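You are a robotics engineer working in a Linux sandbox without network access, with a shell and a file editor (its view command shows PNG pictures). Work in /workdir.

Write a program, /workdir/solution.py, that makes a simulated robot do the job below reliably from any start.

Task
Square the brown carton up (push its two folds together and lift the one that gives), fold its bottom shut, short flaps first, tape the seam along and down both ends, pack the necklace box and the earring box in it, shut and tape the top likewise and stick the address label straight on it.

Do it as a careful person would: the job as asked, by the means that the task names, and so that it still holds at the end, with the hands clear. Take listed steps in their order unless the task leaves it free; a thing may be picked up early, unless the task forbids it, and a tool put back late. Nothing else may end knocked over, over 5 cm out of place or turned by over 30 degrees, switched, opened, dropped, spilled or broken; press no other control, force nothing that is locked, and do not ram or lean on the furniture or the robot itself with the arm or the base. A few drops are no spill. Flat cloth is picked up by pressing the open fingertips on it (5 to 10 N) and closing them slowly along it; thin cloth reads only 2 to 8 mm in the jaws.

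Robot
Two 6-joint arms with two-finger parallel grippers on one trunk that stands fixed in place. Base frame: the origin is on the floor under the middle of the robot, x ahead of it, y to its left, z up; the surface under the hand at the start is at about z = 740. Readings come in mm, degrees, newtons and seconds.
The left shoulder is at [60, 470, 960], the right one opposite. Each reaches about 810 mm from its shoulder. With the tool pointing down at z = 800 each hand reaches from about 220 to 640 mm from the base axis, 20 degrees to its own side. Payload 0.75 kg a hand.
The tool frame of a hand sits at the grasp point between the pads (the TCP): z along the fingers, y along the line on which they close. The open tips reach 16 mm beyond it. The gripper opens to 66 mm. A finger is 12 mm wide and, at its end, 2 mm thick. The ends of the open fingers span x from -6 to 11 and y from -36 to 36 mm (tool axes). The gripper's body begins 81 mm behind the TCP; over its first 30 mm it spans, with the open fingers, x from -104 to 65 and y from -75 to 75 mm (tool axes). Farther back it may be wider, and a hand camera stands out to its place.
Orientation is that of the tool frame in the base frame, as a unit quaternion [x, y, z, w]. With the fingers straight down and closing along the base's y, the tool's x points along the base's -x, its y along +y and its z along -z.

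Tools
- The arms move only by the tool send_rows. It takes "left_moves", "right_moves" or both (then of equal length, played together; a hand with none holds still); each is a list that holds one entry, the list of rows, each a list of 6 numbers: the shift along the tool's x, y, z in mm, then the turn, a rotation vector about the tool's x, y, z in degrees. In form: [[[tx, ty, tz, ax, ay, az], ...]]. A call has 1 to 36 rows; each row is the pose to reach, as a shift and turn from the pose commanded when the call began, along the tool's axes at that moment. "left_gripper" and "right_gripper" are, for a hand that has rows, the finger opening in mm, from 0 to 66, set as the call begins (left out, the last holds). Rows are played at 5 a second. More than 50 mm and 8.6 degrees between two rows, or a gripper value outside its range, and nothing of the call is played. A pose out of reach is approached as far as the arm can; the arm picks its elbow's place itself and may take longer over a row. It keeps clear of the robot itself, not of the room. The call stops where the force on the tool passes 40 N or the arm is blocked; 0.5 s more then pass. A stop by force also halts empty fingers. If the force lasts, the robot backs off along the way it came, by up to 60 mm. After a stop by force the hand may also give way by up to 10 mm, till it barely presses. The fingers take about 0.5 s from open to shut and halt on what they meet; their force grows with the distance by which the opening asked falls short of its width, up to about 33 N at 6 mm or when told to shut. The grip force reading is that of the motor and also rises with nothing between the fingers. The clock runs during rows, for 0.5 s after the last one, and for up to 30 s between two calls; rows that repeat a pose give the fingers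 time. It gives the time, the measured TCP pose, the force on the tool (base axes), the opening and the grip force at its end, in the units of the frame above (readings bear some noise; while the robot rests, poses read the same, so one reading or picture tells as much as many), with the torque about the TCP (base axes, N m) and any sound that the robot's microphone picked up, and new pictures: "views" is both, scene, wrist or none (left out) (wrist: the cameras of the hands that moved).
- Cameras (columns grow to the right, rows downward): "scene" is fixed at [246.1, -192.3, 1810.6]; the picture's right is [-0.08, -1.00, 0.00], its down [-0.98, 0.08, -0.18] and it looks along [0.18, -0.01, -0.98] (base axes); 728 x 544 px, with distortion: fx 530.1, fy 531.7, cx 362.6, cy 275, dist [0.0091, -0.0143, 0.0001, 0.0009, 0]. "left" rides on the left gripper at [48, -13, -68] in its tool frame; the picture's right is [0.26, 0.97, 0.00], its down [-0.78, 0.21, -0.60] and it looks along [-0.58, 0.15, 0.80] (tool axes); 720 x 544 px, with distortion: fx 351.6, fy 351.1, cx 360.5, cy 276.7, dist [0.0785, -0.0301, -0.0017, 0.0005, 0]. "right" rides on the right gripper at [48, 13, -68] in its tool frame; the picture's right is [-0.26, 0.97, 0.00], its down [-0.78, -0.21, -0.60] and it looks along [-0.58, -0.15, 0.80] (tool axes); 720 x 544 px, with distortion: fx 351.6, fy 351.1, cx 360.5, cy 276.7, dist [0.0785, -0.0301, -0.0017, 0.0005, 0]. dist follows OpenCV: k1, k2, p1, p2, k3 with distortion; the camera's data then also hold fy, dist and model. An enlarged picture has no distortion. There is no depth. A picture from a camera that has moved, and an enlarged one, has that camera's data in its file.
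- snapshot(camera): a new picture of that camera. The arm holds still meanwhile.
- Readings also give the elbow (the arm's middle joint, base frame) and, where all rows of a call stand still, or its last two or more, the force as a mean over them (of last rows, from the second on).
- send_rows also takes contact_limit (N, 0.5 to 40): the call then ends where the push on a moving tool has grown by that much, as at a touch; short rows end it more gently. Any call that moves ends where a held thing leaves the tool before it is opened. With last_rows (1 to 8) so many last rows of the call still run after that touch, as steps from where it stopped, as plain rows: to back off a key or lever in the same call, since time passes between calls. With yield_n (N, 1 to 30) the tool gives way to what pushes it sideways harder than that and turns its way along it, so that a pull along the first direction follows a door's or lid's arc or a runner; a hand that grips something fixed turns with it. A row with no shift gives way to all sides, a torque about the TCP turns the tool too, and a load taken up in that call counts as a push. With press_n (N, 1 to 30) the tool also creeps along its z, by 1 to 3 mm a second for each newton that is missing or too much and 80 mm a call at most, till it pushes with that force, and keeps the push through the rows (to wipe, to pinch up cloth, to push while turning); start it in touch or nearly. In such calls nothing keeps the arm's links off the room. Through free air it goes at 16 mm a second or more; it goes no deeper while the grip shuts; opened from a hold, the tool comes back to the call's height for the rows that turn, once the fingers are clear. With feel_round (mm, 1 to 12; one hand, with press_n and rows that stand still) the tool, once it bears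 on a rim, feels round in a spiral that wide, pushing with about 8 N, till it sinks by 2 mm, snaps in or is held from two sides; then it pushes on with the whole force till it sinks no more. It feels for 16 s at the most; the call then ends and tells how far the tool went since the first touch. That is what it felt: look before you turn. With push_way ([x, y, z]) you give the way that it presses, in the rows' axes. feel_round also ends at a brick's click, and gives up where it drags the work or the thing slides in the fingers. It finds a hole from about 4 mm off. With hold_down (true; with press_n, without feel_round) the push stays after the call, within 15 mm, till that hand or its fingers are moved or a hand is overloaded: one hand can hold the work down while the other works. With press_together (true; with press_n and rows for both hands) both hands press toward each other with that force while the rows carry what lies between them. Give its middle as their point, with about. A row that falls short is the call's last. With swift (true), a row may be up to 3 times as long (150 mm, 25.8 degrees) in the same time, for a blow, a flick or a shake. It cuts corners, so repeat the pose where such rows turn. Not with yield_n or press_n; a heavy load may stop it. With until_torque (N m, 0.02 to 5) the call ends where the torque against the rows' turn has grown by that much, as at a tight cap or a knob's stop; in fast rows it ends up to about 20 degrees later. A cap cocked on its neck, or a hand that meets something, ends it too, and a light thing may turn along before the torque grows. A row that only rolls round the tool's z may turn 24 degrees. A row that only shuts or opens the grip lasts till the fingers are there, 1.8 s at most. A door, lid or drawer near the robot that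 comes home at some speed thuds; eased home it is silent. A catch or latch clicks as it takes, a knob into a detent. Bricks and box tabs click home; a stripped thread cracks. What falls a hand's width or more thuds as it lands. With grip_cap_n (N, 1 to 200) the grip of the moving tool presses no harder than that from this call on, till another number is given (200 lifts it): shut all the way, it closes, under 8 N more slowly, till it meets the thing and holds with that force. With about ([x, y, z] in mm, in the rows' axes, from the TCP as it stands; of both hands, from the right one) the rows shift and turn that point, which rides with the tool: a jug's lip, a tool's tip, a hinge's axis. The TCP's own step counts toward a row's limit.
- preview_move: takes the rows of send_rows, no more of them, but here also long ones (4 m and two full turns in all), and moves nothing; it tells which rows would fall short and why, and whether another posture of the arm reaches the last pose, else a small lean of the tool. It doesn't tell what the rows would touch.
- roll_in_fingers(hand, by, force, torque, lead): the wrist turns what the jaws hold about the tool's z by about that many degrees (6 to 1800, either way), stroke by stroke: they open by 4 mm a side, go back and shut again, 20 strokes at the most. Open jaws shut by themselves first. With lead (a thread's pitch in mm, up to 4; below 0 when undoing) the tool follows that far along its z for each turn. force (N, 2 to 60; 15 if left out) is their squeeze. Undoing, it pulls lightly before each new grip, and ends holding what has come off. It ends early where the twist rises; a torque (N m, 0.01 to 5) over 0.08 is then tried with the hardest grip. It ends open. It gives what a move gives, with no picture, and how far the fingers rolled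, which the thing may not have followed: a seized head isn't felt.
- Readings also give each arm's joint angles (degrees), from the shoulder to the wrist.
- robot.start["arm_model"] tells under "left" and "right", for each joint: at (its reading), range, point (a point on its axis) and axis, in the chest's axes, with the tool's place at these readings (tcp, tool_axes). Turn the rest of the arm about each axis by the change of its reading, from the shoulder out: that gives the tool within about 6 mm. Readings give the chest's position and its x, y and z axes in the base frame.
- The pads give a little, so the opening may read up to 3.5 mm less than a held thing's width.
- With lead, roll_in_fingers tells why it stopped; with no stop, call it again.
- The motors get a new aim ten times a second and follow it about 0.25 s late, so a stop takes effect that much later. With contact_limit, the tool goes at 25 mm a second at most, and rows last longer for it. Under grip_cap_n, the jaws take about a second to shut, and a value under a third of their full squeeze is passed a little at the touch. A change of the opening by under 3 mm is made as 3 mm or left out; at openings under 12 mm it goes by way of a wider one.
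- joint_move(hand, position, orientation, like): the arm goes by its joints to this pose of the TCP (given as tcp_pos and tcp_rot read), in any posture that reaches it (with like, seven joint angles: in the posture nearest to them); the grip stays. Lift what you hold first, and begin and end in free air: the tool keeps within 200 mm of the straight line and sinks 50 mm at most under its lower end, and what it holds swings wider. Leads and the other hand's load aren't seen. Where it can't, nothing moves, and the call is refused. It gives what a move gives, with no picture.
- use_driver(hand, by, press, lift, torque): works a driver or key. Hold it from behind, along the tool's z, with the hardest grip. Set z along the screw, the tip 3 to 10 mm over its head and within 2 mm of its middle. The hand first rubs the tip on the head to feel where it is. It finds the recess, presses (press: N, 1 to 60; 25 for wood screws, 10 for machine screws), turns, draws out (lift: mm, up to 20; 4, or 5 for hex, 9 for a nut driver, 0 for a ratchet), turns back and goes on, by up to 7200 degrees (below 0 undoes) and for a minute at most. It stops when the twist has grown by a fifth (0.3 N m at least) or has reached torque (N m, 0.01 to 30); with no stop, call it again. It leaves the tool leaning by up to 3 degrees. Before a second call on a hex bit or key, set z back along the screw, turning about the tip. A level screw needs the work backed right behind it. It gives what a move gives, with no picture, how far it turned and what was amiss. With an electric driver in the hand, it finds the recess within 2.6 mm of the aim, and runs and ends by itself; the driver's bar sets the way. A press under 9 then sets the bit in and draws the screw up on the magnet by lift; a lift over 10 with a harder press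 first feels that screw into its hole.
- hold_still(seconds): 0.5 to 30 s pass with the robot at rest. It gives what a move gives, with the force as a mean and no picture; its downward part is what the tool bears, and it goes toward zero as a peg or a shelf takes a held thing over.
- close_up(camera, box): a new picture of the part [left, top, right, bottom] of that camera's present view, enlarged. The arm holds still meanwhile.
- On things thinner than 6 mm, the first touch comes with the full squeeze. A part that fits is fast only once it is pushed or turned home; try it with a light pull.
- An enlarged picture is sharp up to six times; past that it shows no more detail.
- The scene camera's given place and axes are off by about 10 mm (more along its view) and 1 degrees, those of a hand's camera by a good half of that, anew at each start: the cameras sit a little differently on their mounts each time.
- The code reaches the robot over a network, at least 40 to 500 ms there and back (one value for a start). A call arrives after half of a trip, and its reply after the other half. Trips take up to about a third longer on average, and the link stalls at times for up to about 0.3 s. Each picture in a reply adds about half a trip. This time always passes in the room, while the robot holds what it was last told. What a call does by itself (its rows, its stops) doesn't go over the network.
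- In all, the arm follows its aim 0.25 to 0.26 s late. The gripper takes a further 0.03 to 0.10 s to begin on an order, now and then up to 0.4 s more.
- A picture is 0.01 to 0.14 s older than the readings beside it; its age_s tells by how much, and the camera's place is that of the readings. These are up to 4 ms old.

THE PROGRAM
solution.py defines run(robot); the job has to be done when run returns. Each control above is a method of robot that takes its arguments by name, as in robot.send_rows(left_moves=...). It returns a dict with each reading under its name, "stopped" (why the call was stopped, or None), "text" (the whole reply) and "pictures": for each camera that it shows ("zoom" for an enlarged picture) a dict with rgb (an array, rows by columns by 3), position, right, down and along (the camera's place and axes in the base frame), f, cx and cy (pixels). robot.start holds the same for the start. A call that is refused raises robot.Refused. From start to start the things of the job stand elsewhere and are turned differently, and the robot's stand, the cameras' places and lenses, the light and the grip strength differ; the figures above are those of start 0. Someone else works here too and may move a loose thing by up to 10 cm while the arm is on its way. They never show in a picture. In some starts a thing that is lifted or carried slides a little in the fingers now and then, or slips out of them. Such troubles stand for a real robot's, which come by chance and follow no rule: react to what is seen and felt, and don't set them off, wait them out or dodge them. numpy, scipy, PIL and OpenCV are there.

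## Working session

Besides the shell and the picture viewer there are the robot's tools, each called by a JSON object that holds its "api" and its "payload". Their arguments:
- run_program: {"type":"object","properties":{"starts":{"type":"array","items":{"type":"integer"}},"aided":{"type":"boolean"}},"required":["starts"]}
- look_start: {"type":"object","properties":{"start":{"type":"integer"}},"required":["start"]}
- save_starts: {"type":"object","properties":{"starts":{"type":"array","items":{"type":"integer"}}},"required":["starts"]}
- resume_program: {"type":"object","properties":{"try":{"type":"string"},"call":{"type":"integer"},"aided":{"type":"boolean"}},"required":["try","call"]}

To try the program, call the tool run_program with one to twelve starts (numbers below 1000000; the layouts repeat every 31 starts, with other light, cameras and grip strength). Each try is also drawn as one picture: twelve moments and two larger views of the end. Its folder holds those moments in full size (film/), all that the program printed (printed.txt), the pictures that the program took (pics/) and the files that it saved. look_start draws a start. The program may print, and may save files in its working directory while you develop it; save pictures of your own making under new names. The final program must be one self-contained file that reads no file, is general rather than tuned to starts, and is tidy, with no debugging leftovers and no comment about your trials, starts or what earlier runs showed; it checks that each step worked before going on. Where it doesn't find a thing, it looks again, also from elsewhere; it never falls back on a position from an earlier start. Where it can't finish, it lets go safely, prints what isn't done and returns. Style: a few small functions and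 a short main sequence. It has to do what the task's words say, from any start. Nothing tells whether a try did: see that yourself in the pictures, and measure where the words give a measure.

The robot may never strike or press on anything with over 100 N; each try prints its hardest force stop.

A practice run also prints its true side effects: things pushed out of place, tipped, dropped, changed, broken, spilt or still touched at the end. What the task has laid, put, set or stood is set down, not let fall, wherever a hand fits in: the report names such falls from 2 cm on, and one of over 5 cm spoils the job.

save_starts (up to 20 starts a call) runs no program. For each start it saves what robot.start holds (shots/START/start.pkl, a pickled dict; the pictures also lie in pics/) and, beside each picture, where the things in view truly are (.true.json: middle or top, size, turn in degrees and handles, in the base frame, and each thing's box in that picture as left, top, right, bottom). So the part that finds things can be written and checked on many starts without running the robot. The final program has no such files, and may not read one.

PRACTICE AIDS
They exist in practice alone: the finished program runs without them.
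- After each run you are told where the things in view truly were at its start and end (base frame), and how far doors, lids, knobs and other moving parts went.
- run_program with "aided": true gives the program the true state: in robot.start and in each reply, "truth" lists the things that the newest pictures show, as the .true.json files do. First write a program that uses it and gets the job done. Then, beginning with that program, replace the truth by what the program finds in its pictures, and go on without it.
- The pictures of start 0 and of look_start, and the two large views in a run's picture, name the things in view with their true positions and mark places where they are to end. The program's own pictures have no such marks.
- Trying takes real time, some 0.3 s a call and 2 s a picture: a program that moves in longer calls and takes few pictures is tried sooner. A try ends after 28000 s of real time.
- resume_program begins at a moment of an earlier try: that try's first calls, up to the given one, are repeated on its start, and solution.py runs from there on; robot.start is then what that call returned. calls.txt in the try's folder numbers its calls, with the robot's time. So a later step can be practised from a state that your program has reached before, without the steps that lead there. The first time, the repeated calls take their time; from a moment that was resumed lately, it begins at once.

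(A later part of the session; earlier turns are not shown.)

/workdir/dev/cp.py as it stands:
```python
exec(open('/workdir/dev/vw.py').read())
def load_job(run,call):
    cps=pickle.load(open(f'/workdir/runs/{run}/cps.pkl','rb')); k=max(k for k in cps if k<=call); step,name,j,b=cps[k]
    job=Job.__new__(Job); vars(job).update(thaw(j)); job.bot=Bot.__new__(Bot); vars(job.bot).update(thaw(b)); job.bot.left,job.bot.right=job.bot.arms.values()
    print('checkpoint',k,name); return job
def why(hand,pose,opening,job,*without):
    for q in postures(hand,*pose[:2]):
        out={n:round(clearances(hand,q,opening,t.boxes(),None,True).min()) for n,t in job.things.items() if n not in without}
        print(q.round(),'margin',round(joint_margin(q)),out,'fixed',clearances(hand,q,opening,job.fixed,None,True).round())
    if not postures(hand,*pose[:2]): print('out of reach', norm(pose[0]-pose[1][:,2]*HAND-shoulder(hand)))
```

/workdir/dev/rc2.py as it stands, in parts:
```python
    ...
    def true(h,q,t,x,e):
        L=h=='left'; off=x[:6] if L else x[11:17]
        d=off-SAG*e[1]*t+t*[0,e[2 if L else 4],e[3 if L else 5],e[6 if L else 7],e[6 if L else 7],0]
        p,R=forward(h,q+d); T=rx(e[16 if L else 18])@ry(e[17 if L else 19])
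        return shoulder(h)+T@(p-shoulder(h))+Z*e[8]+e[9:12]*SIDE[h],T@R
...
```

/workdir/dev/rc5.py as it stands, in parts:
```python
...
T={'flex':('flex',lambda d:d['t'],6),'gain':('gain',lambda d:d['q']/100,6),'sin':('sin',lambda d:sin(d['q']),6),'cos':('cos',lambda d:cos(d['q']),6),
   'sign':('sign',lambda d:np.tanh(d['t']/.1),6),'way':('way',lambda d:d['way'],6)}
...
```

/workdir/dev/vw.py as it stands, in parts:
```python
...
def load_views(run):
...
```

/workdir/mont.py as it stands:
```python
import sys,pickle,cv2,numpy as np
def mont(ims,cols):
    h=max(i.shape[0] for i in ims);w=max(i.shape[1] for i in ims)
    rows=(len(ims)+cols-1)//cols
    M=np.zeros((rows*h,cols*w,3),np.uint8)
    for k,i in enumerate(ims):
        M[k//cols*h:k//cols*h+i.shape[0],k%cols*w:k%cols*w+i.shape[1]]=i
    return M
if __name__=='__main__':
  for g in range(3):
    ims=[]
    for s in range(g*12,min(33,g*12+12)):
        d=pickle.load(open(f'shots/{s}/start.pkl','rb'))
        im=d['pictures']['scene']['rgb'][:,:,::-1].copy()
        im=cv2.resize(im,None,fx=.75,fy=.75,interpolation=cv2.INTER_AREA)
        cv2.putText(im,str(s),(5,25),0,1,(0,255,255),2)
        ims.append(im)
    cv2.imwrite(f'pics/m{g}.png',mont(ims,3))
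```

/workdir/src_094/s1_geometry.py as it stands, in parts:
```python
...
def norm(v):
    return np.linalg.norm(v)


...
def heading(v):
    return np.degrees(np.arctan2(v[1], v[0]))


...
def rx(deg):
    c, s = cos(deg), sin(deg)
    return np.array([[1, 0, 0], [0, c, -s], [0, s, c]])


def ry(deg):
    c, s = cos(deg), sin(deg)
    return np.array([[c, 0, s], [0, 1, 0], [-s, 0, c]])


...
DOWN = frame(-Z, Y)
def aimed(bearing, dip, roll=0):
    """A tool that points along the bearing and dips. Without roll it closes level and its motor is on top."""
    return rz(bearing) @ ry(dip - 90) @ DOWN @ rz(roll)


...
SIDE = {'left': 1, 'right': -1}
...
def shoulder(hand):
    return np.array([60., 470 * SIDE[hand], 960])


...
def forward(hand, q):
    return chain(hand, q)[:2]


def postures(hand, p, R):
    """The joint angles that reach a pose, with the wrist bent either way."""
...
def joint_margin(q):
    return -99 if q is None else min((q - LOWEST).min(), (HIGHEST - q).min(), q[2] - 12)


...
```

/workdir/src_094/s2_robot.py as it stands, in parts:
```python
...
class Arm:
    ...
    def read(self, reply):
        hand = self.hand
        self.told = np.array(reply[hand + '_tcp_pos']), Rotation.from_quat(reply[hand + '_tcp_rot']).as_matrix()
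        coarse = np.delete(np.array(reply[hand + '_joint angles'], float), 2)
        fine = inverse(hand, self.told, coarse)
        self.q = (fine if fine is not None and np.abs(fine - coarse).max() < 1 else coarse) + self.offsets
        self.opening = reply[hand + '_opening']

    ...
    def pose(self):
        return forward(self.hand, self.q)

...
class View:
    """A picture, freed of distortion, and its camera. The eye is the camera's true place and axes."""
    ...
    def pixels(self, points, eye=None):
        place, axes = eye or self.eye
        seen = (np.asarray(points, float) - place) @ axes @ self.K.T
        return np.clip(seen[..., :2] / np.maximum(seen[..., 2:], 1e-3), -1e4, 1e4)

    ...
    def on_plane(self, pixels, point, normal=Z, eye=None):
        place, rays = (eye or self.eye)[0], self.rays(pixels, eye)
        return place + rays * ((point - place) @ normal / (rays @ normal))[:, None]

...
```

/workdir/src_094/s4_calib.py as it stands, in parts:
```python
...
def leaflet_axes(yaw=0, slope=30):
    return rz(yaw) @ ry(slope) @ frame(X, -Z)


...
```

```bash
cd /workdir && cat src/s7*.py && cat src/s3*.py
```

```text
# ---------------------------------------------------------------- knowing where things are

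WATCH = {hand: postures(hand, *eye_pose(hand, np.array([215, 410 * s - 25, 1240]), (430, -70, 860), 0, 21))[0]
         for hand, s in SIDE.items()}
ITEMS = [Item('necklace box', (120, 50, 30), 'teal'), Item('earring box', (70, 50, 34), 'pink')]
SURROUNDINGS = [PLATFORM, span((175, -900, 640), (1100, 1100, TABLE)), span((745, -900, TABLE), (1100, 1100, 860))]


def table_edges(views):
    """x of the wooden table's front edge and y of its left edge: the last lines along which it gets much brighter."""
    def step(ahead, along, point):
        grid = np.array([[point(a, b) for b in along] for a in ahead], float)
        changes = []
        for view in views:
            colour = np.log(view.sample(grid) + 15.)
            colour[view.sample(grid, (~covered(view)).astype(np.uint8)) == 0] = np.nan
            changes.append(colour[4:] - colour[:-4])
        changes = np.ma.masked_invalid(np.concatenate(changes, 1))
        change = np.ma.median(changes, 1).filled(0) @ [2, 0, -1] * ramp(changes.count(1).min(1), 0, 25)
        return ahead[np.flatnonzero(change >= max(.15, change.max() * .45)).max(initial=0)]

    front = step(range(172, 380, 3), range(-450, 150, 8), lambda x, y: (x, y, TABLE))
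    return front, step(range(460, 150, -3), range(front + 20, 800, 6), lambda y, x: (x, y, TABLE))


class Job:
    """The robot and what it knows of the things round it."""

    def __init__(self, robot):
        self.bot, self.things, self.fixed, self.packed, self.retries = Bot(robot), {}, list(SURROUNDINGS), set(), 0
        self.gun_home = self.label = None

    @property
    def carton(self):
        return self.things['carton']

    def room(self, *without):
        return self.fixed + [box for name, thing in self.things.items() if name not in without for box in thing.boxes()]

    def withdraw(self, hands=SIDE):
        """Take those of the hands that are free to where they watch the work."""
        for arm in map(self.bot.arms.get, hands):
            if not arm.busy and not arm.held and np.abs(arm.goal - WATCH[arm.hand]).max() > 2:
                travel(self.bot, arm.hand, WATCH[arm.hand], self.room())

    def evidence(self, views, thing):
        top = skin(thing.boxes(), 1e3)[:, 2].max()
        hiding = [box for name, near in self.things.items() for box in near.boxes()
                  if name != thing.name and box.centre[2] > top + 10]
        hiding += [box.moved(*arm.pose) for arm in self.bot.arms.values() for box in arm.cargo() if arm.held.name != thing.name]
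        return [Evidence(view, hiding) for view in views]

    def look_at(self, thing):
        """Evidence from enlarged pictures of all cameras that have the thing in view."""
        corners, views = skin(thing.boxes(), 1e3), []
        margin = max(30, 125 - thing.half[0])
        region = np.vstack([corners + [x, y, 0] for x in (-margin, margin) for y in (-margin, margin)])
        for camera, view in self.bot.whole_views.items():
            if camera in SIDE:
                if isinstance(self.bot.arms[camera].held, Gun) and not isinstance(thing, Gun):
                    continue
                (p, R), (offset, mount), view = self.bot.arms[camera].pose, camera_mount(camera), copy.copy(view)
                view.eye = p + R @ offset, R @ mount
            pixels = view.pixels(skin(thing.boxes(), 30))
            if ((pixels > 0) & (pixels < view.size)).all(1).mean() > .2:
                views.append(self.bot.view(camera, view.box_round(region)))
        return self.evidence(views, thing)

    def measure(self, *guesses):
        """Look for a thing round its guessed places and shapes, and keep the one that fits best."""
        for _ in range(3):
            evidences = self.look_at(guesses[0])
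            thing = best_fit(evidences, guesses, 110, 35)
            if norm(thing.place[:2] - guesses[0].place[:2]) < 30:
                break
            guesses = [thing]
        quality, seen = judge(evidences, thing.sketch(), thing.place)
        if quality < .33 or seen < .4:
            raise Lost(f'the {thing.name} is not seen')
        self.things[thing.name] = thing
        return thing

    def peer(self, hand, target, places):
        """Turn a hand's camera on the target from the first of the places that it reaches well."""
        options = {(rank, roll): [eye_pose(hand, place, target, roll)] for rank, place in enumerate(places) for roll in range(-150, 181, 30)}
        travel(self.bot, hand, Plan(hand, options, 66, self.room(), cost=lambda rank, _: rank * 5).joints[0], self.room(), 66)

    def search(self, *guesses, reach=200, turn=180):
        """Look for a thing all over the table; failing that, with each free hand from nearer by."""
        self.withdraw()
        views, target = [self.bot.view(camera) for camera in ('scene', *SIDE)], guesses[0].centre
        free = [hand for hand, arm in self.bot.arms.items() if not arm.busy and not arm.held]
        for hand in [None] + sorted(free, key=lambda hand: norm(shoulder(hand) - target)):
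            with suppress(Lost, NoWay):
                if hand:
                    self.withdraw()
                    home = unit((shoulder(hand) - target) * [1, 1, 0])
                    self.peer(hand, target, [np.r_[(target + home * back)[:2], 1150] for back in range(60, 400, 60)])
                    views += [self.bot.view(hand), self.bot.view()]
                return self.measure(best_fit(self.evidence(views, guesses[0]), guesses, reach, turn))
        raise Lost(f'the {guesses[0].name} was not found')

    def find(self, thing):
        """Look for a thing that may have moved or fallen."""
        try:
            return self.measure(*thing.variants())
        except Lost:
            return self.search(*thing.variants(), reach=300)

    def survey(self):
        self.withdraw()
        self.front, self.left_edge = table_edges([self.bot.view(camera) for camera in ('scene', *SIDE)])
        self.fixed.append(span((175, self.left_edge + 50, TABLE), (1100, 1100, 830)))
        self.search(Feeder().placed((570, self.left_edge - 170, 0)), turn=75)
        self.search(Gun().placed((490, -480, 0)), turn=60)
        for item in ITEMS:
            self.search(item.placed((self.front + 160, self.left_edge - 170, 0)), turn=90)
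        self.search(Carton().resting().placed((470, -200, -90)))


def best_fit(evidences, guesses, reach, turn):
    return max((fit(evidences, guess, reach, turn) for guess in guesses),
               key=lambda thing: 2 * score(evidences, thing) + judge(evidences, thing.sketch(), thing.place)[0])


def engage(job, name, planner):
    """Take hands to the starts of their plans for a thing and look again. Gives the thing and the plans, fitted to it."""
    for _ in range(3):
        before = job.things[name]
        plans = planner(before)
        job.withdraw([hand for hand in SIDE if all(plan.hand != hand for plan in plans)])
        for plan in plans:
            travel(job.bot, plan.hand, plan.joints[0], job.room(), plan.opening)
        now = job.measure(before)
        if norm(now.place[:2] - before.place[:2]) < 12 and abs(wrap(now.yaw - before.yaw)) < 4:
            turn = rz(now.yaw - before.yaw)
            for plan in plans:
                plan.poses = [(now.centre + turn @ (p - before.centre), turn @ R, *load) for p, R, *load in plan.poses]
            return now, *plans
    raise Trouble(f'the {name} does not keep still')


def push_flaps(job, plans):
    job.bot.follow({plan.hand: plan.poses[1:] for plan in plans}, speed=8)
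    if any(norm(arm.aim[0] - arm.pose[0]) > 20 for arm in job.bot.arms.values()):
        raise Trouble('a flap does not give way')


def leave(job, hands, *expected, height=70):
    """Take the hands away and see what has become of the thing."""
    rise(job.bot, hands, height)
    job.things[expected[0].name] = expected[0]
    job.withdraw()
    return job.measure(*expected)


# ---------------------------------------------------------------- keeping clear of things

class Box:
    def __init__(self, centre, R, size):
        self.centre, self.R, self.half = np.asarray(centre, float), R, np.asarray(size, float) / 2

    @property
    def yaw(self):
        return heading(self.R[:, 0])

    def at(self, x, y, z):
        return self.centre + self.R @ [x, y, z]

    def but(self, **changes):
        new = copy.copy(self)
        vars(new).update(changes)
        return new

    def moved(self, p, R):
        return self.but(centre=p + R @ self.centre, R=R @ self.R)

    def seen_from(self, p, R):
        return self.moved(-R.T @ p, R.T)

    def grown(self, by):
        return self.but(half=self.half + by)

    def spots(self, shares):
        return self.centre + (shares * self.half) @ self.R.T

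    def skin(self, step=1e3):
        """Points on its surface; without a step, its corners."""
        grid = np.stack(np.meshgrid(*[np.linspace(-1, 1, int(2 * h / step) + 2) for h in self.half]), -1).reshape(-1, 3)
        return self.spots(grid[np.abs(grid).max(1) > .999])


def span(low, high):
    return Box(np.add(low, high) / 2, np.eye(3), np.abs(np.subtract(high, low)))


def rod(a, b, width):
    return Box((a + b) / 2, frame(b - a, np.array([.1, .2, 1])), (width, width, norm(b - a)))


def gaps(points, boxes, radii=0):
    """How far balls round the points keep from each box."""
    local = points @ np.hstack([box.R for box in boxes]) - np.concatenate([box.centre @ box.R for box in boxes])
    beyond = (np.abs(local) - np.concatenate([box.half for box in boxes])).reshape(len(points), -1, 3)
    outside = np.maximum(beyond, 0)
    depth = np.minimum(np.maximum(np.maximum(beyond[..., 0], beyond[..., 1]), beyond[..., 2]), 0)
    return (np.sqrt(np.einsum('ijk,ijk->ij', outside, outside)) + depth - np.reshape(radii, (-1, 1))).min(0)


PLATFORM = span((-400, -650, 633), (175, 650, 835))
GRIPPER = [span((-22, -75, -103), (22, 75, -81)), span((-104, -22, -111), (-22, 22, -96)),
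           span((-125, -22, -145), (-22, 22, -111)), span((22, -24, -92), (65, 24, -66)),
           span((-32, -32, -200), (32, 32, -103))]
GRIPPER_SKIN = np.vstack([box.skin(14) for box in GRIPPER])
FINGER = np.linspace(np.linspace([(-1, 0, 16), (-1, 2, 16)], [(9, 0, 16), (9, 2, 16)], 3),
                     np.linspace([(-34, 4, -62), (-34, 33, -62)], [(31, 4, -62), (31, 33, -62)], 3), 8).reshape(-1, 3)
SWEEP = np.array([10, 9, 7, 3.5, 3.5, 2.5])


def arm_boxes(hand, q, opening):
    p, R, _, points = chain(hand, q)
    w = opening / 2
    fingers = [span((-34, -w - 33, -81), (31, w + 33, -25)), span((-17, -w - 17, -25), (20, w + 17, 16))]
    return [box.moved(p, R) for box in GRIPPER + fingers] + [rod(*points[2:4], 76), rod(*points[1:3], 80)]


def clearances(hand, q, opening, room, load=None, touching=False):
    """How far the arm and its load keep from each box. Touching, the fingertips may go somewhat into them."""
    p, R, _, points = chain(hand, q)
    finger = FINGER + Y * opening / 2
    slack = -18 * np.clip((finger[:, 2] + 50) / 66, 0, 1) * touching
    hard = GRIPPER_SKIN if load is None else np.vstack([GRIPPER_SKIN, load])
    links = np.vstack([np.linspace(points[3], points[2], 9), np.linspace(points[2], points[1], 7)[1:5]])
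    balls = np.vstack([p + np.vstack([finger, finger * [1, -1, 1], hard]) @ R.T, links])
    return gaps(balls, room, np.r_[slack, slack, np.zeros(len(hard)), np.full(len(links), 42)])


def trace(hand, poses, q):
    """Joint angles through the poses, from q on, or None where the arm can't follow smoothly."""
    way = []
    for last, pose in zip(poses[:1] + poses, poses):
        parts = 1 + int(angle_between(last[1], pose[1]) / 15)
        for k in range(1, parts + 1):
            new = inverse(hand, pose if k == parts else between(last, pose, k / parts), q)
            if joint_margin(new) < 2 or new[4] * np.sign(q[4]) < 12 or np.abs(new - q).max() > 60:
                return None
            q = new
        way.append(q)
    return way


class Plan:
    """Of the options (key: poses) for a hand, the one that leaves most room. Rooms: one for all poses, or one each."""

    def __init__(self, hand, options, opening, rooms, load=None, bar=-25, cost=lambda *key: 0):
        self.hand, self.opening, self.score, self.joints = hand, opening, bar, None
        for key, poses in options.items():
            for first in postures(hand, *poses[0][:2]):
                way = trace(hand, poses, first)
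                score = self.rate(way, rooms if isinstance(rooms[0], list) else [rooms] * len(poses), load, cost(*key))
                if score > self.score:
                    self.score, self.key, self.poses, self.joints = score, key, poses, way
        if self.joints is None:
            raise NoWay(f'the {hand} hand has no room to work')

    def rate(self, way, rooms, load, cost):
        if way is None:
            return -np.inf
        cost += max(lack(joint_margin(q), 20) * .6 + lack(abs(q[4]), 25) * .5 + lack(q[2], 40) * .5 for q in way)
        cost += .03 * np.abs(np.diff(way, axis=0)).sum() + .02 * abs(way[0][3])
        score = 30 - cost
        for q, room in list(zip(way, rooms))[::-1]:
            if score > self.score:
                score = min(score, clearances(self.hand, q, self.opening, room, load, True).min() - cost)
        return score

    def boxes(self):
        return [box for q in self.joints for box in arm_boxes(self.hand, q, self.opening)]


def route(hand, a, b, opening, room, load=None):
    """Joint angles to pass on a free way from a to b."""
    ends = [(q, clearances(hand, q, opening, room, load) - 3) for q in (a, b)]

    def free(u, v):
        for t in sorted(np.linspace(0, 1, int(np.abs(v - u) @ SWEEP / 30) + 2)[1:], key=lambda t: abs(t - .6)):
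            q = u + (v - u) * t
            need = np.minimum(25, np.minimum(*(gap + np.abs(q - end) @ SWEEP * .04 for end, gap in ends)))
            if (clearances(hand, q, opening, room, load) < need).any():
                return False
        return True

    def raised(q, by):
        up = inverse(hand, shifted(forward(hand, q), by * Z), q)
        if joint_margin(up) > 2 and np.abs(up - q).max() < 60:
            return up
        return np.clip(q - [0, by / 8, 0, 0, 0, 0], LOWEST + 2, HIGHEST - 2)

    for via in [[]] + [[raised(q, by) for q in qs] for by in (60, 130, 220) for qs in ((a,), (b,), (a, b))]:
        if all(free(u, v) for u, v in zip([a] + via, via + [b])):
            return via + [b]
    way = random_route(a, b, free)
    if way is None:
        raise NoWay(f'the {hand} arm has no free way')
    short = []
    while len(way) > 1:
        way = way[next(i for i in range(len(way) - 1, 0, -1) if i == 1 or free(way[0], way[i])):]
        short.append(way[0])
    return short


def random_route(a, b, free):
    """Grow trees of free steps from both ends till they meet."""
    rng, trees = np.random.default_rng(0), ([[a]], [[b]])

    def nearest(tree, q):
        return min(tree, key=lambda way: np.abs(way[-1] - q) @ SWEEP)

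    for k in range(1500):
        aim = a + (b - a) * rng.random() + rng.normal([0, -15, 0, 0, 0, 0], [25, 25, 25, 40, 35, 40])
        aim = np.clip(aim, LOWEST + 3, HIGHEST - 3)
        way = nearest(trees[k % 2], aim)
        step = aim - way[-1]
        q = way[-1] + step * min(1, rng.choice([60, 200, 500]) / (np.abs(step) @ SWEEP))
        if free(way[-1], q):
            trees[k % 2].append(way + [q])
            rest = nearest(trees[1 - k % 2], q)
            if free(q, rest[-1]):
                return (way + [q] + rest[::-1])[::1 - 2 * (k % 2)]
    return None


def bulk(arm):
    """An arm and what it holds, as boxes in the room."""
    return arm_boxes(arm.hand, arm.goal, arm.opening) + [box.moved(*arm.aim) for box in arm.cargo()]


def skin(boxes, step=20):
    return np.vstack([box.skin(step) for box in boxes])


def travel(bot, hand, q, room, opening=None):
    """Take an arm to q, clear of the room and of the other arm."""
    arm, room = bot.arms[hand], room + bulk(bot.arms[other(hand)])
    load, opening = (skin(arm.cargo()), None) if arm.held else (None, opening)
    for via in route(hand, arm.goal, q, arm.opening if opening is None else opening, room, load):
        bot.swing({hand: via}, None if opening is None else {hand: opening})
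    if np.abs(arm.q - q).max() > 12:
        bot.jump(hand, q)


def rise(bot, hands, height):
    """Lift hands straight up, or also toward their shoulders as far as their reach asks."""
    def above(arm):
        home = unit((shoulder(arm.hand) - arm.aim[0]) * [1, 1, 0])
        poses = [shifted(arm.aim, Z * height + home * back) for back in range(0, 96, 12)]
        return next((pose for pose in poses if joint_margin(inverse(arm.hand, pose, arm.goal)) > 4), arm.aim)

    bot.follow({hand: [above(bot.arms[hand])] for hand in hands}, speed=12)
```

```bash
cd /workdir && cat src/s5*.py && cat dev/vw.py && python3 - <<'E'
import json,glob
for k in range(0,31,3):
    f=sorted(glob.glob(f'/workdir/shots/{k}/pics/*scene*.true.json')+glob.glob(f'/workdir/shots/{k}/*scene*.true.json'))[0]
    d=json.load(open(f)); d=d if isinstance(d,list) else d.get('things',d)
    for t in d:
        if 'leaf' in json.dumps(t): print(k,json.dumps(t)[:260])
E
```

```text
# ---------------------------------------------------------------- fitting a thing's sketch to pictures

DIRECTIONS = 12
COLOURS = ['ribbed', 'teal', 'pink', 'red', 'white', 'brown']
CUBE_EDGES = np.array([[np.roll([(-1, a, b), (1, a, b)], k, 1) for a in (-1, 1) for b in (-1, 1)] for k in range(3)])


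def ramp(value, low, high):
    return np.clip((value - low) / (high - low), 0, 1)


def colour_maps(rgb):
    """For each pixel, from 0 to 1, how well it has each of the colours."""
    image = cv2.GaussianBlur(rgb.astype(np.float32), (0, 0), 1) + 4
    top = image.max(2)
    r, g, b = np.moveaxis(image, 2, 0) / top
    grey = ramp(np.minimum(np.minimum(r, g), b), .62, .76)
    pink = ramp(r + b - 2 * g, .03, .1) * ramp(r - b, -.1, -.03) * ramp(b, .5, .6) * ramp(top, 90, 130)
    maps = {'teal': ramp(g - r, .1, .25) * ramp(g, .72, .82), 'pink': pink, 'white': grey * ramp(top, 130, 180) * (1 - pink),
            'red': ramp(r - g, .45, .55) * ramp(g - b, .22, .14),
            'brown': ramp(r - b, .17, .27) * ramp(g - b, .05, .11) * ramp(r - g, .5, .4)}
    bleached = .6 * ramp(image.min(2), 235, 250)
    return {colour: np.maximum(share, bleached) for colour, share in maps.items()}


def edge_maps(rgb):
    """For each pixel, from 0 to 1, how clearly an edge runs there in each direction; last, a ribbed edge of card."""
    r, g, b = np.moveaxis(np.log(cv2.GaussianBlur(rgb.astype(np.float32), (0, 0), .8) + 15), 2, 0)
    image = cv2.merge([(r + g + b) / 3, 2 * (r - g), 1.5 * (g - b)])
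    across, down = (cv2.Sobel(image, cv2.CV_32F, i, 1 - i, scale=1 / 8) for i in (1, 0))
    x, y = np.meshgrid(*[np.arange(-7, 8)] * 2)
    maps = []
    for angle in np.arange(DIRECTIONS) * 180 / DIRECTIONS:
        c, s = float(cos(angle)), float(sin(angle))
        kernel = np.exp(-(x * c + y * s) ** 2 / 24 - (y * c - x * s) ** 2 / .5)
        kernel = np.where(kernel > .13, kernel, 0)[np.ix_(kernel.max(1) > .13, kernel.max(0) > .13)]
        slope = cv2.filter2D(cv2.addWeighted(down, c, across, -s, 0), -1, kernel / kernel.sum())
        maps.append(np.sqrt(cv2.transform(slope * slope, np.ones((1, 3)))))
    strongest = cv2.dilate(reduce(np.maximum, maps), np.ones((5, 5))) + .006
    ribbed = ramp(np.sqrt(np.abs(cv2.cornerMinEigenVal(r, 7))), .04, .18)
    return [(strength / strongest) ** 2 for strength in maps] + [ribbed]


def covered(view, boxes=()):
    """Mask of the pixels that the arms and these boxes take, or that show nothing."""
    shapes = [box.skin(60) for box in boxes]
    for hand, (q, opening) in view.arms.items():
        p, R = forward(hand, q)
        shapes += [p + (FINGER + Y * opening / 2) * [1.05, side, 1] @ R.T for side in (1, -1)]
        if hand != view.camera:
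            parts = arm_boxes(hand, q, opening)
            shapes += [box.grown(8).skin(60) for box in parts[:5]] + [box.grown(22).skin(60) for box in parts[7:]]
    mask = (view.rgb.max(2) == 0).astype(np.uint8)
    for points in shapes:
        points = points[(points - view.eye[0]) @ view.eye[1][:, 2] > 8]
        if len(points) > 2:
            cv2.fillConvexPoly(mask, cv2.convexHull(view.pixels(points).astype(np.int32)), 1)
    mask[[0, -1]] = mask[:, [0, -1]] = 1
    return cv2.dilate(mask, np.ones((9, 9))) > 0


class Evidence:
    """A view as maps that speak for (above 0) or against (below 0) an edge or a colour at each pixel."""

    def __init__(self, view, hiding=()):
        self.view, self.open, self.stacks = view, ~covered(view, hiding), {}
        colours = colour_maps(view.rgb)
        self.edges = [(edges * 150).astype(np.uint8) for edges in edge_maps(view.rgb)]
        self.colours = [((200 * colours[colour] - 100) * self.open).astype(np.int8) for colour in COLOURS[1:]]

    def maps(self, slack):
        """All maps in hundredths, with their edges widened by so many pixels."""
        if slack not in self.stacks:
            if len(self.stacks) > 2:
                del self.stacks[next(iter(self.stacks))]
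            wide = [cv2.dilate(edges, np.ones((2 * slack + 1,) * 2)) for edges in self.edges]
            usual = [max(30, int(cv2.mean(edges, self.open.view(np.uint8))[0]) * (slack > 0)) for edges in wide]
            wide = [cv2.subtract(edges, level, dtype=cv2.CV_8S) * self.open for edges, level in zip(wide, usual)]
            self.stacks[slack] = np.array(wide + self.colours).ravel()
        return self.stacks[slack]

    def seen_from(self, p, R):
        """The same, with its camera given in another frame."""
        new = copy.copy(self)
        new.view = copy.copy(self.view)
        new.view.eye = R.T @ (self.view.eye[0] - p), R.T @ self.view.eye[1]
        return new


class Sketch:
    """A thing's look: solids that may hide its other parts, its edges, and patches (points, colour, weight)."""

    def __init__(self, solids, lines, patches, step=6):
        starts, ends = np.array(lines, float).transpose(1, 0, 2)
        lengths = np.linalg.norm(ends - starts, axis=1)
        counts = 1 + (lengths / step).astype(int)
        line = np.repeat(np.arange(len(counts)), counts)
        ways = ((ends - starts) / lengths[:, None])[line]
        along = np.concatenate([np.arange(.5, count) for count in counts]) * (lengths / counts)[line]
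        rows = [np.c_[starts[line] + ways * along[:, None], ways, np.tile([-1, 1], (len(line), 1))]]
        rows = np.vstack(rows + [np.c_[points, np.tile([0, 0, 0, COLOURS.index(colour), weight * len(line) / len(points)], (len(points), 1))]
                                 for points, colour, weight in patches])
        self.solids, self.points, self.ways = solids, rows[:, :3], rows[:, 3:6]
        self.colours, self.weights = rows[:, 6].astype(int), rows[:, 7]

    def moved(self, p, R):
        new = copy.copy(self)
        new.points, new.ways, new.solids = p + self.points @ R.T, self.ways @ R.T, [box.moved(p, R) for box in self.solids]
        return new

    def marks(self, view, place, most=9999):
        """The points that face the view with the thing at a place (x, y, yaw): where, their map and their weight."""
        R, origin = rz(place[2]), np.r_[place[:2], 0]
        keep = np.linspace(0, len(self.points) - 1, min(most, len(self.points))).astype(int)
        keep = keep[in_sight((view.eye[0] - origin) @ R, self.points[keep], self.solids)]
        points = origin + self.points[keep] @ R.T
        run = view.pixels(points + self.ways[keep] @ R.T) - view.pixels(points)
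        direction = np.round(heading(run.T) * DIRECTIONS / 180).astype(int) % DIRECTIONS
        weights = self.weights[keep]
        return points, np.where(self.colours[keep] < 0, direction, DIRECTIONS + self.colours[keep]), weights


def box_lines(box):
    return box.spots(CUBE_EDGES[box.half > 2.5].reshape(-1, 2, 3)).tolist()


def ring(points):
    return list(zip(points, np.roll(points, 1, 0)))


def rectangle(x0, x1, y0, y1, z):
    return ring([(x0, y0, z), (x1, y0, z), (x1, y1, z), (x0, y1, z)])


def circle(x, y, z, radius, count=36):
    return np.array([(x + radius * cos(a), y + radius * sin(a), z) for a in np.arange(count) * 360 / count])


def area(x0, x1, y0, y1, z, step=10):
    return np.array([(x, y, z) for x in np.linspace(x0, x1, int((x1 - x0) / step) + 2)
                     for y in np.linspace(y0, y1, int((y1 - y0) / step) + 2)])


def in_sight(eye, points, solids):
    free = np.ones(len(points), bool)
    for box in solids:
        start = box.R.T @ (points - box.centre).T
        way = (box.R.T @ (eye - box.centre))[:, None] - start + 1e-9
        middle, half = -start / way, np.abs(np.maximum(box.half - .3, .01)[:, None] / way)
        free &= np.maximum((middle - half).max(0), 0) > (middle + half).min(0)
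    return free


def agreement(evidence, sketch, place, shifts=np.zeros((1, 2)), slack=0, most=9999):
    """For each shift of the place, the sum of what a view says for the sketch; and the weight of all that faces it."""
    view = evidence.view
    points, kinds, weights = sketch.marks(view, place, most)
    if not len(points):
        return np.zeros(len(shifts)), 1
    lens = view.eye[1] @ view.K.T
    seen, moves = ((points - view.eye[0]) @ lens).astype(np.float32), (shifts @ lens[:2]).astype(np.float32)
    u, v, depth = (seen[:, k] + moves[:, k, None] for k in range(3))
    (width, height), depth = view.size, np.maximum(depth, 1)
    u, v = (np.clip(w / depth + .5, 0, size - 1).astype(np.int32) for w, size in ((u, width), (v, height)))
    maps = evidence.maps(min(int(slack * view.K[0, 0] / norm(view.eye[0] - points.mean(0))), 8))
    return maps[(kinds * height + v) * width + u] @ weights / 100, np.abs(weights).sum() + 1e-9


def scan(evidences, sketch, place, reach, turn, step, turn_step, most=9999):
    """Scores on a grid of places round the given one, best first."""
    def grid(half, step):
        return np.arange(-int(half / step), int(half / step) + 1) * step

    shifts = np.array([(x, y) for x in grid(reach[0], step) for y in grid(reach[1], step)], float)
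    rows = []
    for yaw in place[2] + grid(turn, turn_step):
        sums = [agreement(e, sketch, (*place[:2], yaw), shifts, step * .7, most) for e in evidences]
        score = sum(total for total, _ in sums) / sum(weight for _, weight in sums)
        rows.append(np.column_stack([place[:2] + shifts, np.full(len(shifts), yaw), score]))
    rows = np.vstack(rows)
    return rows[np.argsort(-rows[:, 3])]


def locate(evidences, sketch, place, reach, turn, step=5):
    """The place (x, y, yaw) within reach and turn of the given one where the sketch fits best, or is near and as good."""
    def worth(row):
        return row[..., 3] - .04 * ramp(np.linalg.norm(row[..., :2] - place[:2], axis=-1), 12, 30)

    per_mm = np.degrees(1 / np.abs(sketch.points[:, :2] - sketch.points[:, :2].mean(0)).max()) * 1.3
    rows = scan(evidences, sketch, np.array(place, float), np.broadcast_to(reach, 2), turn, step, step * per_mm, 360)
    found = [np.array(place, float)]
    while len(rows) and len(found) < 5:
        found.append(rows[worth(rows).argmax()])
        rows = rows[np.abs(rows[:, :3] - found[-1][:3]) @ [1, 1, 1 / per_mm] > 3 * step]
    for half, fine in ((step, step / 3.5), (step / 3.4, .4)):
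        found = [scan(evidences, sketch, row[:3], (half, half), min(turn, half * per_mm), fine, fine * per_mm)[0] for row in found]
    return max(found, key=worth)[:3]


def judge(evidences, sketch, place):
    """How well what is seen of the sketch fits, and what share of it is seen."""
    said, seen, whole = np.zeros(3)
    for evidence in evidences:
        total, weight = agreement(evidence, sketch, place, slack=2)
        points, _, weights = sketch.marks(evidence.view, place)
        u, v = np.clip(evidence.view.pixels(points) + .5, 0, evidence.view.size - 1).astype(int).T
        said, seen, whole = said + total[0], seen + np.abs(weights) @ evidence.open[v, u], whole + weight
    return said / max(seen, 1e-9), seen / whole * len(evidences)


import sys,glob,pickle,cv2
sys.path.insert(0,'/workdir')
from mont import mont
import re,json
for f in sorted(glob.glob('/workdir/src/s[0-9]_*.py')): exec(compile(open(f).read(),f,'exec'))
np.set_printoptions(precision=1, suppress=True, linewidth=200)
def load_views(run):
    d=glob.glob(f'/workdir/runs/{run}')[0]; L=pickle.load(open(d+'/views.pkl','rb'))
    fs=sorted(glob.glob(d+'/pics/*.png'),key=lambda f:int(f.split('/')[-1].split('_')[0]))
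    fs=[f for f in fs if not f.split('/')[-1].startswith('000')][-len(L):] if len(L) else []
    out=[]
    for f,s in zip(fs,L):
        v=View.__new__(View); vars(v).update(s); v.file=f; v.rgb=np.ascontiguousarray(cv2.imread(f)[...,::-1]); out.append(v)
        j=json.load(open(f[:-4]+'.json')) if not hasattr(v,'lens') else None
        if j is None: v.K=np.array([[v.focal[0],0,v.middle[0]],[0,v.focal[1],v.middle[1]],Z])
        else: v.lens=np.array(j.get('dist',np.zeros(5)),float)
        v.rgb=cv2.undistort(v.rgb,v.K,v.lens)
        assert f.endswith(('zoom' if v.zoom else v.camera)+'.png'),(f,v.camera)
    return out
def draw(v,lines=(),dots=None,sc=1,gain=1,text=None,col=(255,255,0)):
    im=cv2.convertScaleAbs(cv2.resize(v.rgb[...,::-1],None,fx=sc,fy=sc,interpolation=cv2.INTER_AREA if sc<1 else cv2.INTER_CUBIC),alpha=gain)
    for L in lines:
        uv=(v.pixels(np.array(L,float))+.5)*sc-.5
        if np.abs(uv).max()<5e3: cv2.polylines(im,[np.round(uv*8).astype(np.int32)],False,col,1,cv2.LINE_AA,3)
    if dots is not None:
        for u in np.round((v.pixels(dots)+.5)*sc-.5).astype(int): cv2.circle(im,tuple(int(x) for x in u),1,col,-1)
    if text is not None: cv2.putText(im,str(text),(4,16),0,.55,(0,255,255),2)
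    return im
def save(ims,cols): cv2.imwrite('/workdir/pics/a.png',mont(ims,cols))
def all_truth(views):
    T={}
    for v in views: T.update(v.truth)
    return T
def over(v,thing,sc=1,crop=True,gain=1,pad=15):
    pts,kinds,w=thing.sketch().marks(v,thing.place); P=pts[kinds<DIRECTIONS]
    im=cv2.convertScaleAbs(cv2.resize(v.rgb[...,::-1],None,fx=sc,fy=sc,interpolation=cv2.INTER_AREA if sc<1 else cv2.INTER_CUBIC),alpha=gain)
    uv=np.round((v.pixels(P)+.5)*sc-.5).astype(int); ok=(uv>=0).all(1)&(uv<im.shape[1::-1]).all(1)
    for u in uv[ok]: cv2.rectangle(im,(int(u[0]),int(u[1])),(int(u[0])+1,int(u[1])+1),(255,255,0),-1)
    if crop and ok.any(): lo=np.maximum(uv[ok].min(0)-pad,0); hi=uv[ok].max(0)+pad; im=im[lo[1]:hi[1],lo[0]:hi[0]]
    return im
def tile(ims,width=1500):
    rows=[[]]
    for im in ims:
        if sum(i.shape[1]+4 for i in rows[-1])+im.shape[1]>width and rows[-1]: rows.append([])
        rows[-1].append(im)
    out=np.zeros((sum(max(i.shape[0] for i in r)+4 for r in rows),max(sum(i.shape[1]+4 for i in r) for r in rows),3),np.uint8); y=0
    for r in rows:
        x=0
        for i in r: out[y:y+i.shape[0],x:x+i.shape[1]]=i; x+=i.shape[1]+4
        y+=max(i.shape[0] for i in r)+4
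    cv2.imwrite('/workdir/pics/a.png',out)
def thaw(o):
    if isinstance(o, dict) and '__c' in o:
        c = globals()[o['__c']]; n = c.__new__(c); vars(n).update(thaw(o['v'])); return n
    if isinstance(o, dict): return {k: thaw(v) for k, v in o.items()}
    if isinstance(o, list): return [thaw(v) for v in o]
    return o
_V={}
def get_fit(run,k):
    if run not in _V: _V.clear(); _V[run]=load_views(run),pickle.load(open(f'/workdir/runs/{run}/fits.pkl','rb'))
    V,F=_V[run]; idx,g,r,reach,turn,who=F[k]
    return [V[i] for i in idx if i>=0],thaw(g),thaw(r)
def show_fit(run,ks,sc=.7,thing=None,width=1500):
    ims=[]
    for k in ks:
        vs,g,r=get_fit(run,k); ims+=[over(v,thing or r,sc,gain=1.2) for v in vs]
    tile(ims,width)
27 {"name": "carton leaflet", "centre": [697.0, -99.0, 873.0], "size": [420.0, 193.0, 265.0], "yaw": -81.0, "tilt": 0, "foot_top_z": [740.0, 1005.0], "box": [321, -1, 640, 164]}
```

```bash
cd /workdir && grep -h -i "leaflet" runs/094_start*/log.txt | head -5; python3 - <<'E'
import json,glob,pickle
for k in range(0,33):
    got=None
    for f in sorted(glob.glob(f'/workdir/shots/{k}/**/*.true.json',recursive=True)):
        d=json.load(open(f)); d=d if isinstance(d,list) else d.get('things',d)
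        for t in d:
            if 'leaf' in json.dumps(t): got=t
    print(k,got and (got['centre'],got['size'],got['yaw']))
E
```

```text
0 None
1 None
2 None
3 None
4 ([764.0, -111.0, 873.0], [420.0, 193.0, 265.0], -86.0)
5 None
6 None
7 None
8 ([792.0, -149.0, 873.0], [420.0, 193.0, 265.0], -86.0)
9 None
10 None
11 None
12 None
13 None
14 None
15 None
16 None
17 None
18 None
19 None
20 None
21 None
22 None
23 None
24 None
25 None
26 None
27 ([697.0, -99.0, 873.0], [420.0, 193.0, 265.0], -81.0)
28 None
29 None
30 None
31 None
32 None
```

```bash
cd /workdir && cat > dev/rc6.py <<'E'
exec(open('/workdir/dev/cp.py').read())
np.set_printoptions(precision=2, suppress=True, linewidth=220)
from multiprocessing import Pool
def stood(hand,pose,f):
    turn=rx(f[3])@ry(f[4]); return shoulder(hand)+f[:3]+turn@(pose[0]-shoulder(hand)),turn@pose[1]
def true_pose(hand,q,e): return stood(hand,forward(hand,q+e[:6]),e[11:16])
def corr(v,e):
    place,axes=v.told
    if v.q is None: return place+e[:3],Rotation.from_rotvec(np.radians(e[3:])).as_matrix()@axes
    (p0,R0),(p1,R1)=forward(v.camera,v.q),true_pose(v.camera,v.q,e)
    return p1+R1@(R0.T@(place-p0)+e[6:9]),R1@rx(e[9])@ry(e[10])@R0.T@axes
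def fit3(first,matches,middle,foot=(4,4,4,.4,.4),touches=(),w=1,extra=None):
    S=np.array(([1,.6,.6,2,2,3,8,8,8,.5,.5]+list(foot))*2+[15,15,15,1.2,1.2,1.2,150,15,.05])
    errors=lambda x:{'left':x[:16],'right':x[16:32],'scene':x[32:38]}
    def spots(x,px): return first.on_plane(px,middle+x[38]*X,leaflet_axes(x[39],30+x[40])[:,2],corr(first,errors(x)[first.camera]))
    def misses(s):
        x=s*S; e=errors(x)
        return np.concatenate([(v.pixels(spots(x,a),corr(v,e[v.camera]))-b).ravel() for v,a,b in matches]+[s*w]+[[30*(true_pose(h,q,e[h])[0][2]-z) for h,q,z in touches]]+([extra(partial(spots,x))] if extra else []))
    r=least_squares(misses,np.zeros(len(S)),max_nfev=15); r=least_squares(misses,r.x,loss='soft_l1',f_scale=.5,max_nfev=15)
    x=r.x*S; return errors(x),partial(spots,x),np.median(np.abs(r.fun)),leaflet_axes(x[39],30+x[40])
def loadm(run):
    D,leaflet,M=pickle.load(open(f'/tmp/m_{run}.pkl','rb')); V=[]
    for d in D: v=View.__new__(View); vars(v).update(d); V.append(v)
    return V,leaflet,M
def held_out(k):
    V,leaflet,M=loadm(f'099_start{k}'); n=next(i for i,v in enumerate(V) if v.camera=='scene' and v.zoom); out=[]
    ms=[(V[i],a,b) for i,a,b in M]; own=[(V[i],a,b) for i,a,b in M if i<=n]
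    ref=fit3(V[0],ms,leaflet[0]); out.append(f'{k} all miss {ref[2]:.2f} n {len(own)}/{len(ms)}\n   '+'\n   '.join(str(ref[0][h]) for h in ('left','right','scene')))
    poses=[(h,q) for h in SIDE for p in itertools.product((380,480),(-250,-100,50),(760,900)) for R in (DOWN,aimed(-90*SIDE[h],45),aimed(-50*SIDE[h],50,90),aimed(-90*SIDE[h],13)) for q in postures(h,np.array(p,float),R)[:1] if joint_margin(q)>5]
    A=np.array([true_pose(h,q,ref[0][h])[0] for h,q in poses])
    for name,kw in (('old',dict(foot=[1e-4]*5)),('new',{}),('new w3',dict(w=3)),('new w6',dict(w=6)),('w3 small',dict(w=3,foot=(2.5,2.5,2.5,.3,.3)))):
        r=fit3(V[0],own,leaflet[0],**kw); B=np.array([true_pose(h,q,r[0][h])[0] for h,q in poses])
        Q=Rotation.align_vectors(A-A.mean(0),B-B.mean(0))[0]; e=A-A.mean(0)-Q.apply(B-B.mean(0))
        px=[np.median(np.linalg.norm(v.pixels(r[1](a),corr(v,r[0][v.camera]))-b,axis=1)) for v,a,b in ms[len(own):]]
        out.append(f'  {name:9} miss {r[2]:.2f} held-out px {np.median(px):.2f} max {np.max(px):.2f} | shape rms {np.sqrt((e**2).sum(1).mean()):.2f} max {np.linalg.norm(e,axis=1).max():.2f} gauge {(A-B).mean(0)} {np.degrees(Q.as_rotvec())}')
    return '\n'.join(out)
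if __name__=='__main__':
    with Pool(2) as p:
        for o in p.imap(held_out,(19,12,14)): print(o,flush=True)
E
time OMP_NUM_THREADS=1 python3 dev/rc6.py
```

```text
19 all miss 0.22 n 11/67
   [-1.67 -0.18  0.1   2.99  0.62  0.27 -3.3   3.53  8.17 -0.38  0.46  0.19  3.48  0.03 -0.21  0.11]
   [-0.29  0.28 -0.59  2.95 -2.34 -0.81 -4.4  -1.82 -5.43 -0.33  0.17 -0.52 -1.94 -0.4   0.03 -0.17]
   [ 5.59 -6.23  6.97  0.61  0.37  0.36]
  old       miss 0.17 held-out px 0.86 max 3.42 | shape rms 1.52 max 2.59 gauge [-2.68  1.41  1.45] [ 0.03 -0.1   0.06]
  new       miss 0.14 held-out px 1.20 max 3.10 | shape rms 2.20 max 3.76 gauge [-0.41  1.33  1.41] [ 0.03 -0.29 -0.03]
  new w3    miss 0.14 held-out px 1.10 max 3.34 | shape rms 1.96 max 3.35 gauge [-0.54  1.15  1.89] [ 0.07 -0.24 -0.03]
  new w6    miss 0.15 held-out px 1.04 max 3.60 | shape rms 1.64 max 2.98 gauge [-0.66  2.64  2.26] [ 0.11 -0.19 -0.01]
  w3 small  miss 0.14 held-out px 1.04 max 3.37 | shape rms 1.76 max 2.99 gauge [-0.85  0.4   1.47] [-0.01 -0.23 -0.03]
12 all miss 0.16 n 11/66
   [-0.64  0.   -0.08  3.75 -0.87 -0.67  3.13  1.56 -1.79  0.46 -0.4  -0.15  3.75 -0.01 -0.25  0.07]
   [-1.86  0.34  0.43  4.76  0.66 -2.25  2.41  4.63  3.74  0.09 -0.37  0.54 -6.02  0.29  0.38 -0.46]
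   [-7.02  1.93 -4.44  0.12 -0.08 -0.29]
  old       miss 0.17 held-out px 1.29 max 3.57 | shape rms 3.20 max 6.85 gauge [-0.59 -3.61  5.55] [ 0.26 -0.34  0.41]
  new       miss 0.11 held-out px 0.73 max 2.68 | shape rms 1.84 max 2.98 gauge [-0.1  -0.55 -1.05] [-0.09 -0.02  0.13]
  new w3    miss 0.12 held-out px 0.73 max 2.70 | shape rms 1.75 max 2.90 gauge [-0.15  1.31 -0.74] [-0.09 -0.02  0.14]
  new w6    miss 0.12 held-out px 0.74 max 2.75 | shape rms 1.70 max 2.90 gauge [-0.26  1.67 -0.46] [-0.07 -0.01  0.16]
  w3 small  miss 0.12 held-out px 0.74 max 2.73 | shape rms 1.76 max 3.00 gauge [-0.21  1.19 -0.53] [-0.08 -0.02  0.15]
14 all miss 0.17 n 11/67
   [-0.94 -0.47  0.28  2.6   0.57 -1.13  6.39 -3.27 -4.94 -0.37 -0.18  1.26  1.2   0.18 -0.13  0.26]
   [ 0.24 -0.28 -0.48 -0.79  0.76 -0.14 -4.55  1.08 -1.95 -0.2   0.28 -0.62 -0.66 -0.7   0.01  0.47]
   [-15.31  -8.64  16.58  -0.75  -0.9    0.37]
  old       miss 0.09 held-out px 0.51 max 4.38 | shape rms 0.61 max 1.20 gauge [-0.88 -0.55 -3.78] [ 0.01  0.48 -0.1 ]
  new       miss 0.09 held-out px 0.56 max 4.19 | shape rms 1.44 max 3.13 gauge [0.33 1.04 0.44] [-0.02 -0.08 -0.12]
  new w3    miss 0.09 held-out px 0.52 max 4.21 | shape rms 1.14 max 2.34 gauge [0.37 0.12 0.37] [ 0.   -0.03 -0.13]
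  new w6    miss 0.10 held-out px 0.46 max 4.22 | shape rms 0.86 max 1.57 gauge [ 0.27 -0.52  0.11] [ 0.04  0.04 -0.11]
  w3 small  miss 0.09 held-out px 0.48 max 4.25 | shape rms 0.85 max 1.74 gauge [ 0.41 -0.25 -0.02] [ 0.03 -0.01 -0.15]
real	0m38.934s
user	0m58.790s
sys	0m0.203s
```

```bash
cd /workdir && cat > dev/rc7.py <<'E'
exec(open('/workdir/dev/rc6.py').read().split("if __name__")[0])
def a(k):
    V,leaflet,M=loadm(f'099_start{k}'); ms=[(V[i],a,b) for i,a,b in M]; T=pickle.load(open(f'/tmp/rc_094_start{k}.pkl','rb'))[1]; out=[]
    for w in (1,4):
        r=fit3(V[0],ms,leaflet[0],w=w); out.append(f'{k} w{w} touch z err {[round(true_pose(h,q,r[0][h])[0][2]-z,1) for h,q,z in T]}')
    out.append(' '.join(f'{i}{V[i].camera[0]}:{len(a)}:{np.median(np.linalg.norm(V[i].pixels(r[1](a),corr(V[i],r[0][V[i].camera]))-b,axis=1)):.1f}' for i,a,b in M))
    return '\n'.join(out)
def b(k):
    run=f'094_start{k}'; V=load_views(run); _,T,leaflet,M=pickle.load(open(f'/tmp/rc_{run}.pkl','rb')); ms=[(V[i],a,b) for i,a,b in M]; out=f'{k} n{len(ms)} {leaflet[0]} yaw {heading(-leaflet[1][:,2]):.1f} '
    for kw in (dict(foot=[1e-4]*5),dict(w=4)):
        r=fit3(V[0],ms,leaflet[0],**kw); out+=f' | {r[2]:.2f} {np.array([true_pose(h,q,r[0][h])[0][2]-z for h,q,z in T])}'
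    return out
if __name__=='__main__':
    with Pool(2) as p:
        for o in p.imap(a,(19,12,14)): print(o,flush=True)
        for o in p.imap(b,(6,10,12,14,18,19,20,24,26,28,29)): print(o,flush=True)
E
time OMP_NUM_THREADS=1 python3 dev/rc7.py
```

```text
19 w1 touch z err [np.float64(0.4), np.float64(1.1)]
19 w4 touch z err [np.float64(0.5), np.float64(1.3)]
1r:174:1.9 2r:167:0.5 3r:178:0.4 4r:174:0.7 5r:177:0.7 6l:175:0.3 7l:173:0.2 8l:181:0.7 9l:156:0.2 10l:170:0.1 12s:135:0.3 13l:173:0.2 14l:172:0.2 15l:181:0.3 16l:169:1.4 17l:175:0.2 18l:172:0.3 19l:175:0.3 20l:173:0.2 21l:174:0.2 22l:176:0.2 23l:181:0.5 24l:171:0.4 25l:173:0.2 26l:168:0.3 27l:178:2.3 28l:173:0.1 29l:177:0.2 30l:175:0.3 31l:169:0.4 32l:168:0.2 33l:170:0.3 34l:175:0.4 35l:169:0.2 36l:175:0.2 37l:172:0.4 38l:177:0.4 39l:177:0.2 40l:176:0.2 41r:177:1.0 42r:154:0.7 43r:179:0.6 44r:174:0.9 45r:159:2.1 46r:173:0.4 47r:170:1.3 48r:174:0.9 49r:168:1.4 50r:176:0.3 51r:168:0.2 52r:161:0.7 53r:175:0.9 54r:175:0.7 55r:167:0.3 56r:177:0.2 57r:174:0.2 58r:174:0.3 59r:168:0.3 60r:177:2.5 61r:159:0.6 62r:174:0.7 63r:166:0.4 64r:173:1.1 65r:174:1.1 66r:172:0.6 67r:175:0.6 68r:170:1.4
12 w1 touch z err [np.float64(-0.2), np.float64(-1.1)]
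12 w4 touch z err [np.float64(-0.3), np.float64(-1.2)]
1r:147:1.0 2r:152:0.5 3r:154:0.4 4r:149:0.1 5r:152:0.1 6l:128:0.3 7l:127:0.3 8l:126:0.5 9l:131:0.3 10l:129:0.2 12s:144:0.2 13l:117:0.2 14l:90:0.4 15l:137:0.3 16l:136:0.3 17l:128:0.4 18l:106:0.4 19l:109:0.2 20l:122:0.2 21l:119:0.2 22l:121:0.2 23l:142:0.2 24l:116:0.4 25l:103:0.4 26l:94:0.4 27l:80:0.3 28l:115:0.2 29l:106:0.3 30l:110:0.2 31l:130:0.4 32l:113:0.2 33l:107:0.2 34l:134:0.3 35l:129:0.3 36l:128:0.3 37l:87:0.3 38l:76:0.2 40l:127:0.2 41r:155:0.3 42r:152:0.3 43r:150:0.2 44r:150:0.1 45r:152:0.6 46r:146:0.3 47r:149:0.5 48r:150:0.5 49r:151:0.3 50r:150:0.2 51r:153:0.5 52r:155:0.4 53r:153:0.3 54r:154:0.4 55r:151:0.2 56r:147:0.2 57r:150:0.5 58r:151:0.1 59r:152:0.4 60r:154:0.2 61r:148:0.2 62r:151:0.4 63r:142:0.1 64r:155:0.2 65r:122:0.2 66r:125:0.4 67r:124:0.2 68r:153:0.2
14 w1 touch z err [np.float64(0.2), np.float64(0.1)]
14 w4 touch z err [np.float64(0.3), np.float64(0.3)]
1r:156:0.3 2r:140:0.3 3r:154:0.1 4r:160:0.2 5r:144:0.3 6l:144:0.3 7l:151:0.3 8l:160:0.2 9l:116:0.4 10l:156:0.2 12s:158:0.1 13l:147:0.5 14l:153:1.1 15l:143:0.7 16l:160:0.6 17l:154:0.7 18l:150:0.2 19l:158:0.4 20l:156:4.3 21l:156:0.5 22l:147:0.3 23l:153:0.7 24l:141:0.3 25l:150:0.6 26l:148:0.4 27l:143:1.5 28l:150:0.2 29l:153:0.2 30l:150:0.2 31l:155:0.2 32l:131:0.4 33l:153:0.3 34l:153:0.1 35l:158:0.2 36l:146:0.2 37l:155:0.8 38l:155:0.5 39l:153:0.2 40l:150:0.5 41r:153:0.1 42r:153:0.4 43r:154:0.1 44r:145:0.3 45r:147:0.1 46r:108:0.3 47r:157:0.2 48r:159:0.6 49r:159:0.1 50r:147:0.2 51r:158:0.2 52r:158:0.3 53r:153:1.0 54r:157:0.1 55r:134:1.2 56r:157:0.2 57r:157:0.2 58r:159:0.2 59r:136:0.2 60r:136:0.2 61r:155:0.2 62r:159:0.2 63r:154:0.3 64r:156:0.2 65r:154:0.2 66r:158:0.6 67r:155:2.9 68r:153:0.2
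6 n11 [ 744.16 -133.38  906.98] yaw 173.7  | 0.12 [-0.2  0.4] | 0.08 [0.24 0.03]
10 n11 [ 762.37 -124.1   912.89] yaw 167.8  | 0.09 [2.91 2.  ] | 0.07 [0.69 0.25]
12 n11 [ 819.62 -119.59  902.98] yaw -175.5  | 0.16 [-7.98 -4.14] | 0.12 [-1.28 -1.84]
14 n11 [ 769.93 -163.89  910.91] yaw -173.4  | 0.10 [4.1 3.4] | 0.09 [-0.02 -0.25]
18 n11 [ 792.56 -187.44  907.79] yaw 178.3  | 0.17 [0.3 0.4] | 0.12 [-4.37  1.91]
19 n11 [ 847.3  -154.85  907.08] yaw 171.7  | 0.18 [-4.61  0.6 ] | 0.16 [-6.4   1.03]
20 n11 [ 826.02 -260.95  910.25] yaw -179.2  | 0.11 [1.91 1.51] | 0.09 [-2.15 -1.53]
24 n11 [ 678.98 -121.14  897.51] yaw -168.0  | 0.13 [-1.6  -0.11] | 0.10 [-1.1  -0.19]
26 n11 [ 819.92 -198.72  912.48] yaw -177.7  | 0.10 [3.01 1.81] | 0.08 [ 0.32 -0.23]
28 n11 [ 778.51 -193.93  902.8 ] yaw 179.4  | 0.06 [-1.6  -1.41] | 0.06 [-0.22 -0.64]
29 n11 [845.91 -96.37 900.43] yaw 176.9  | 0.11 [4.6 2.8] | 0.09 [0.5  0.09]
real	1m22.768s
user	2m18.904s
sys	0m2.875s
```

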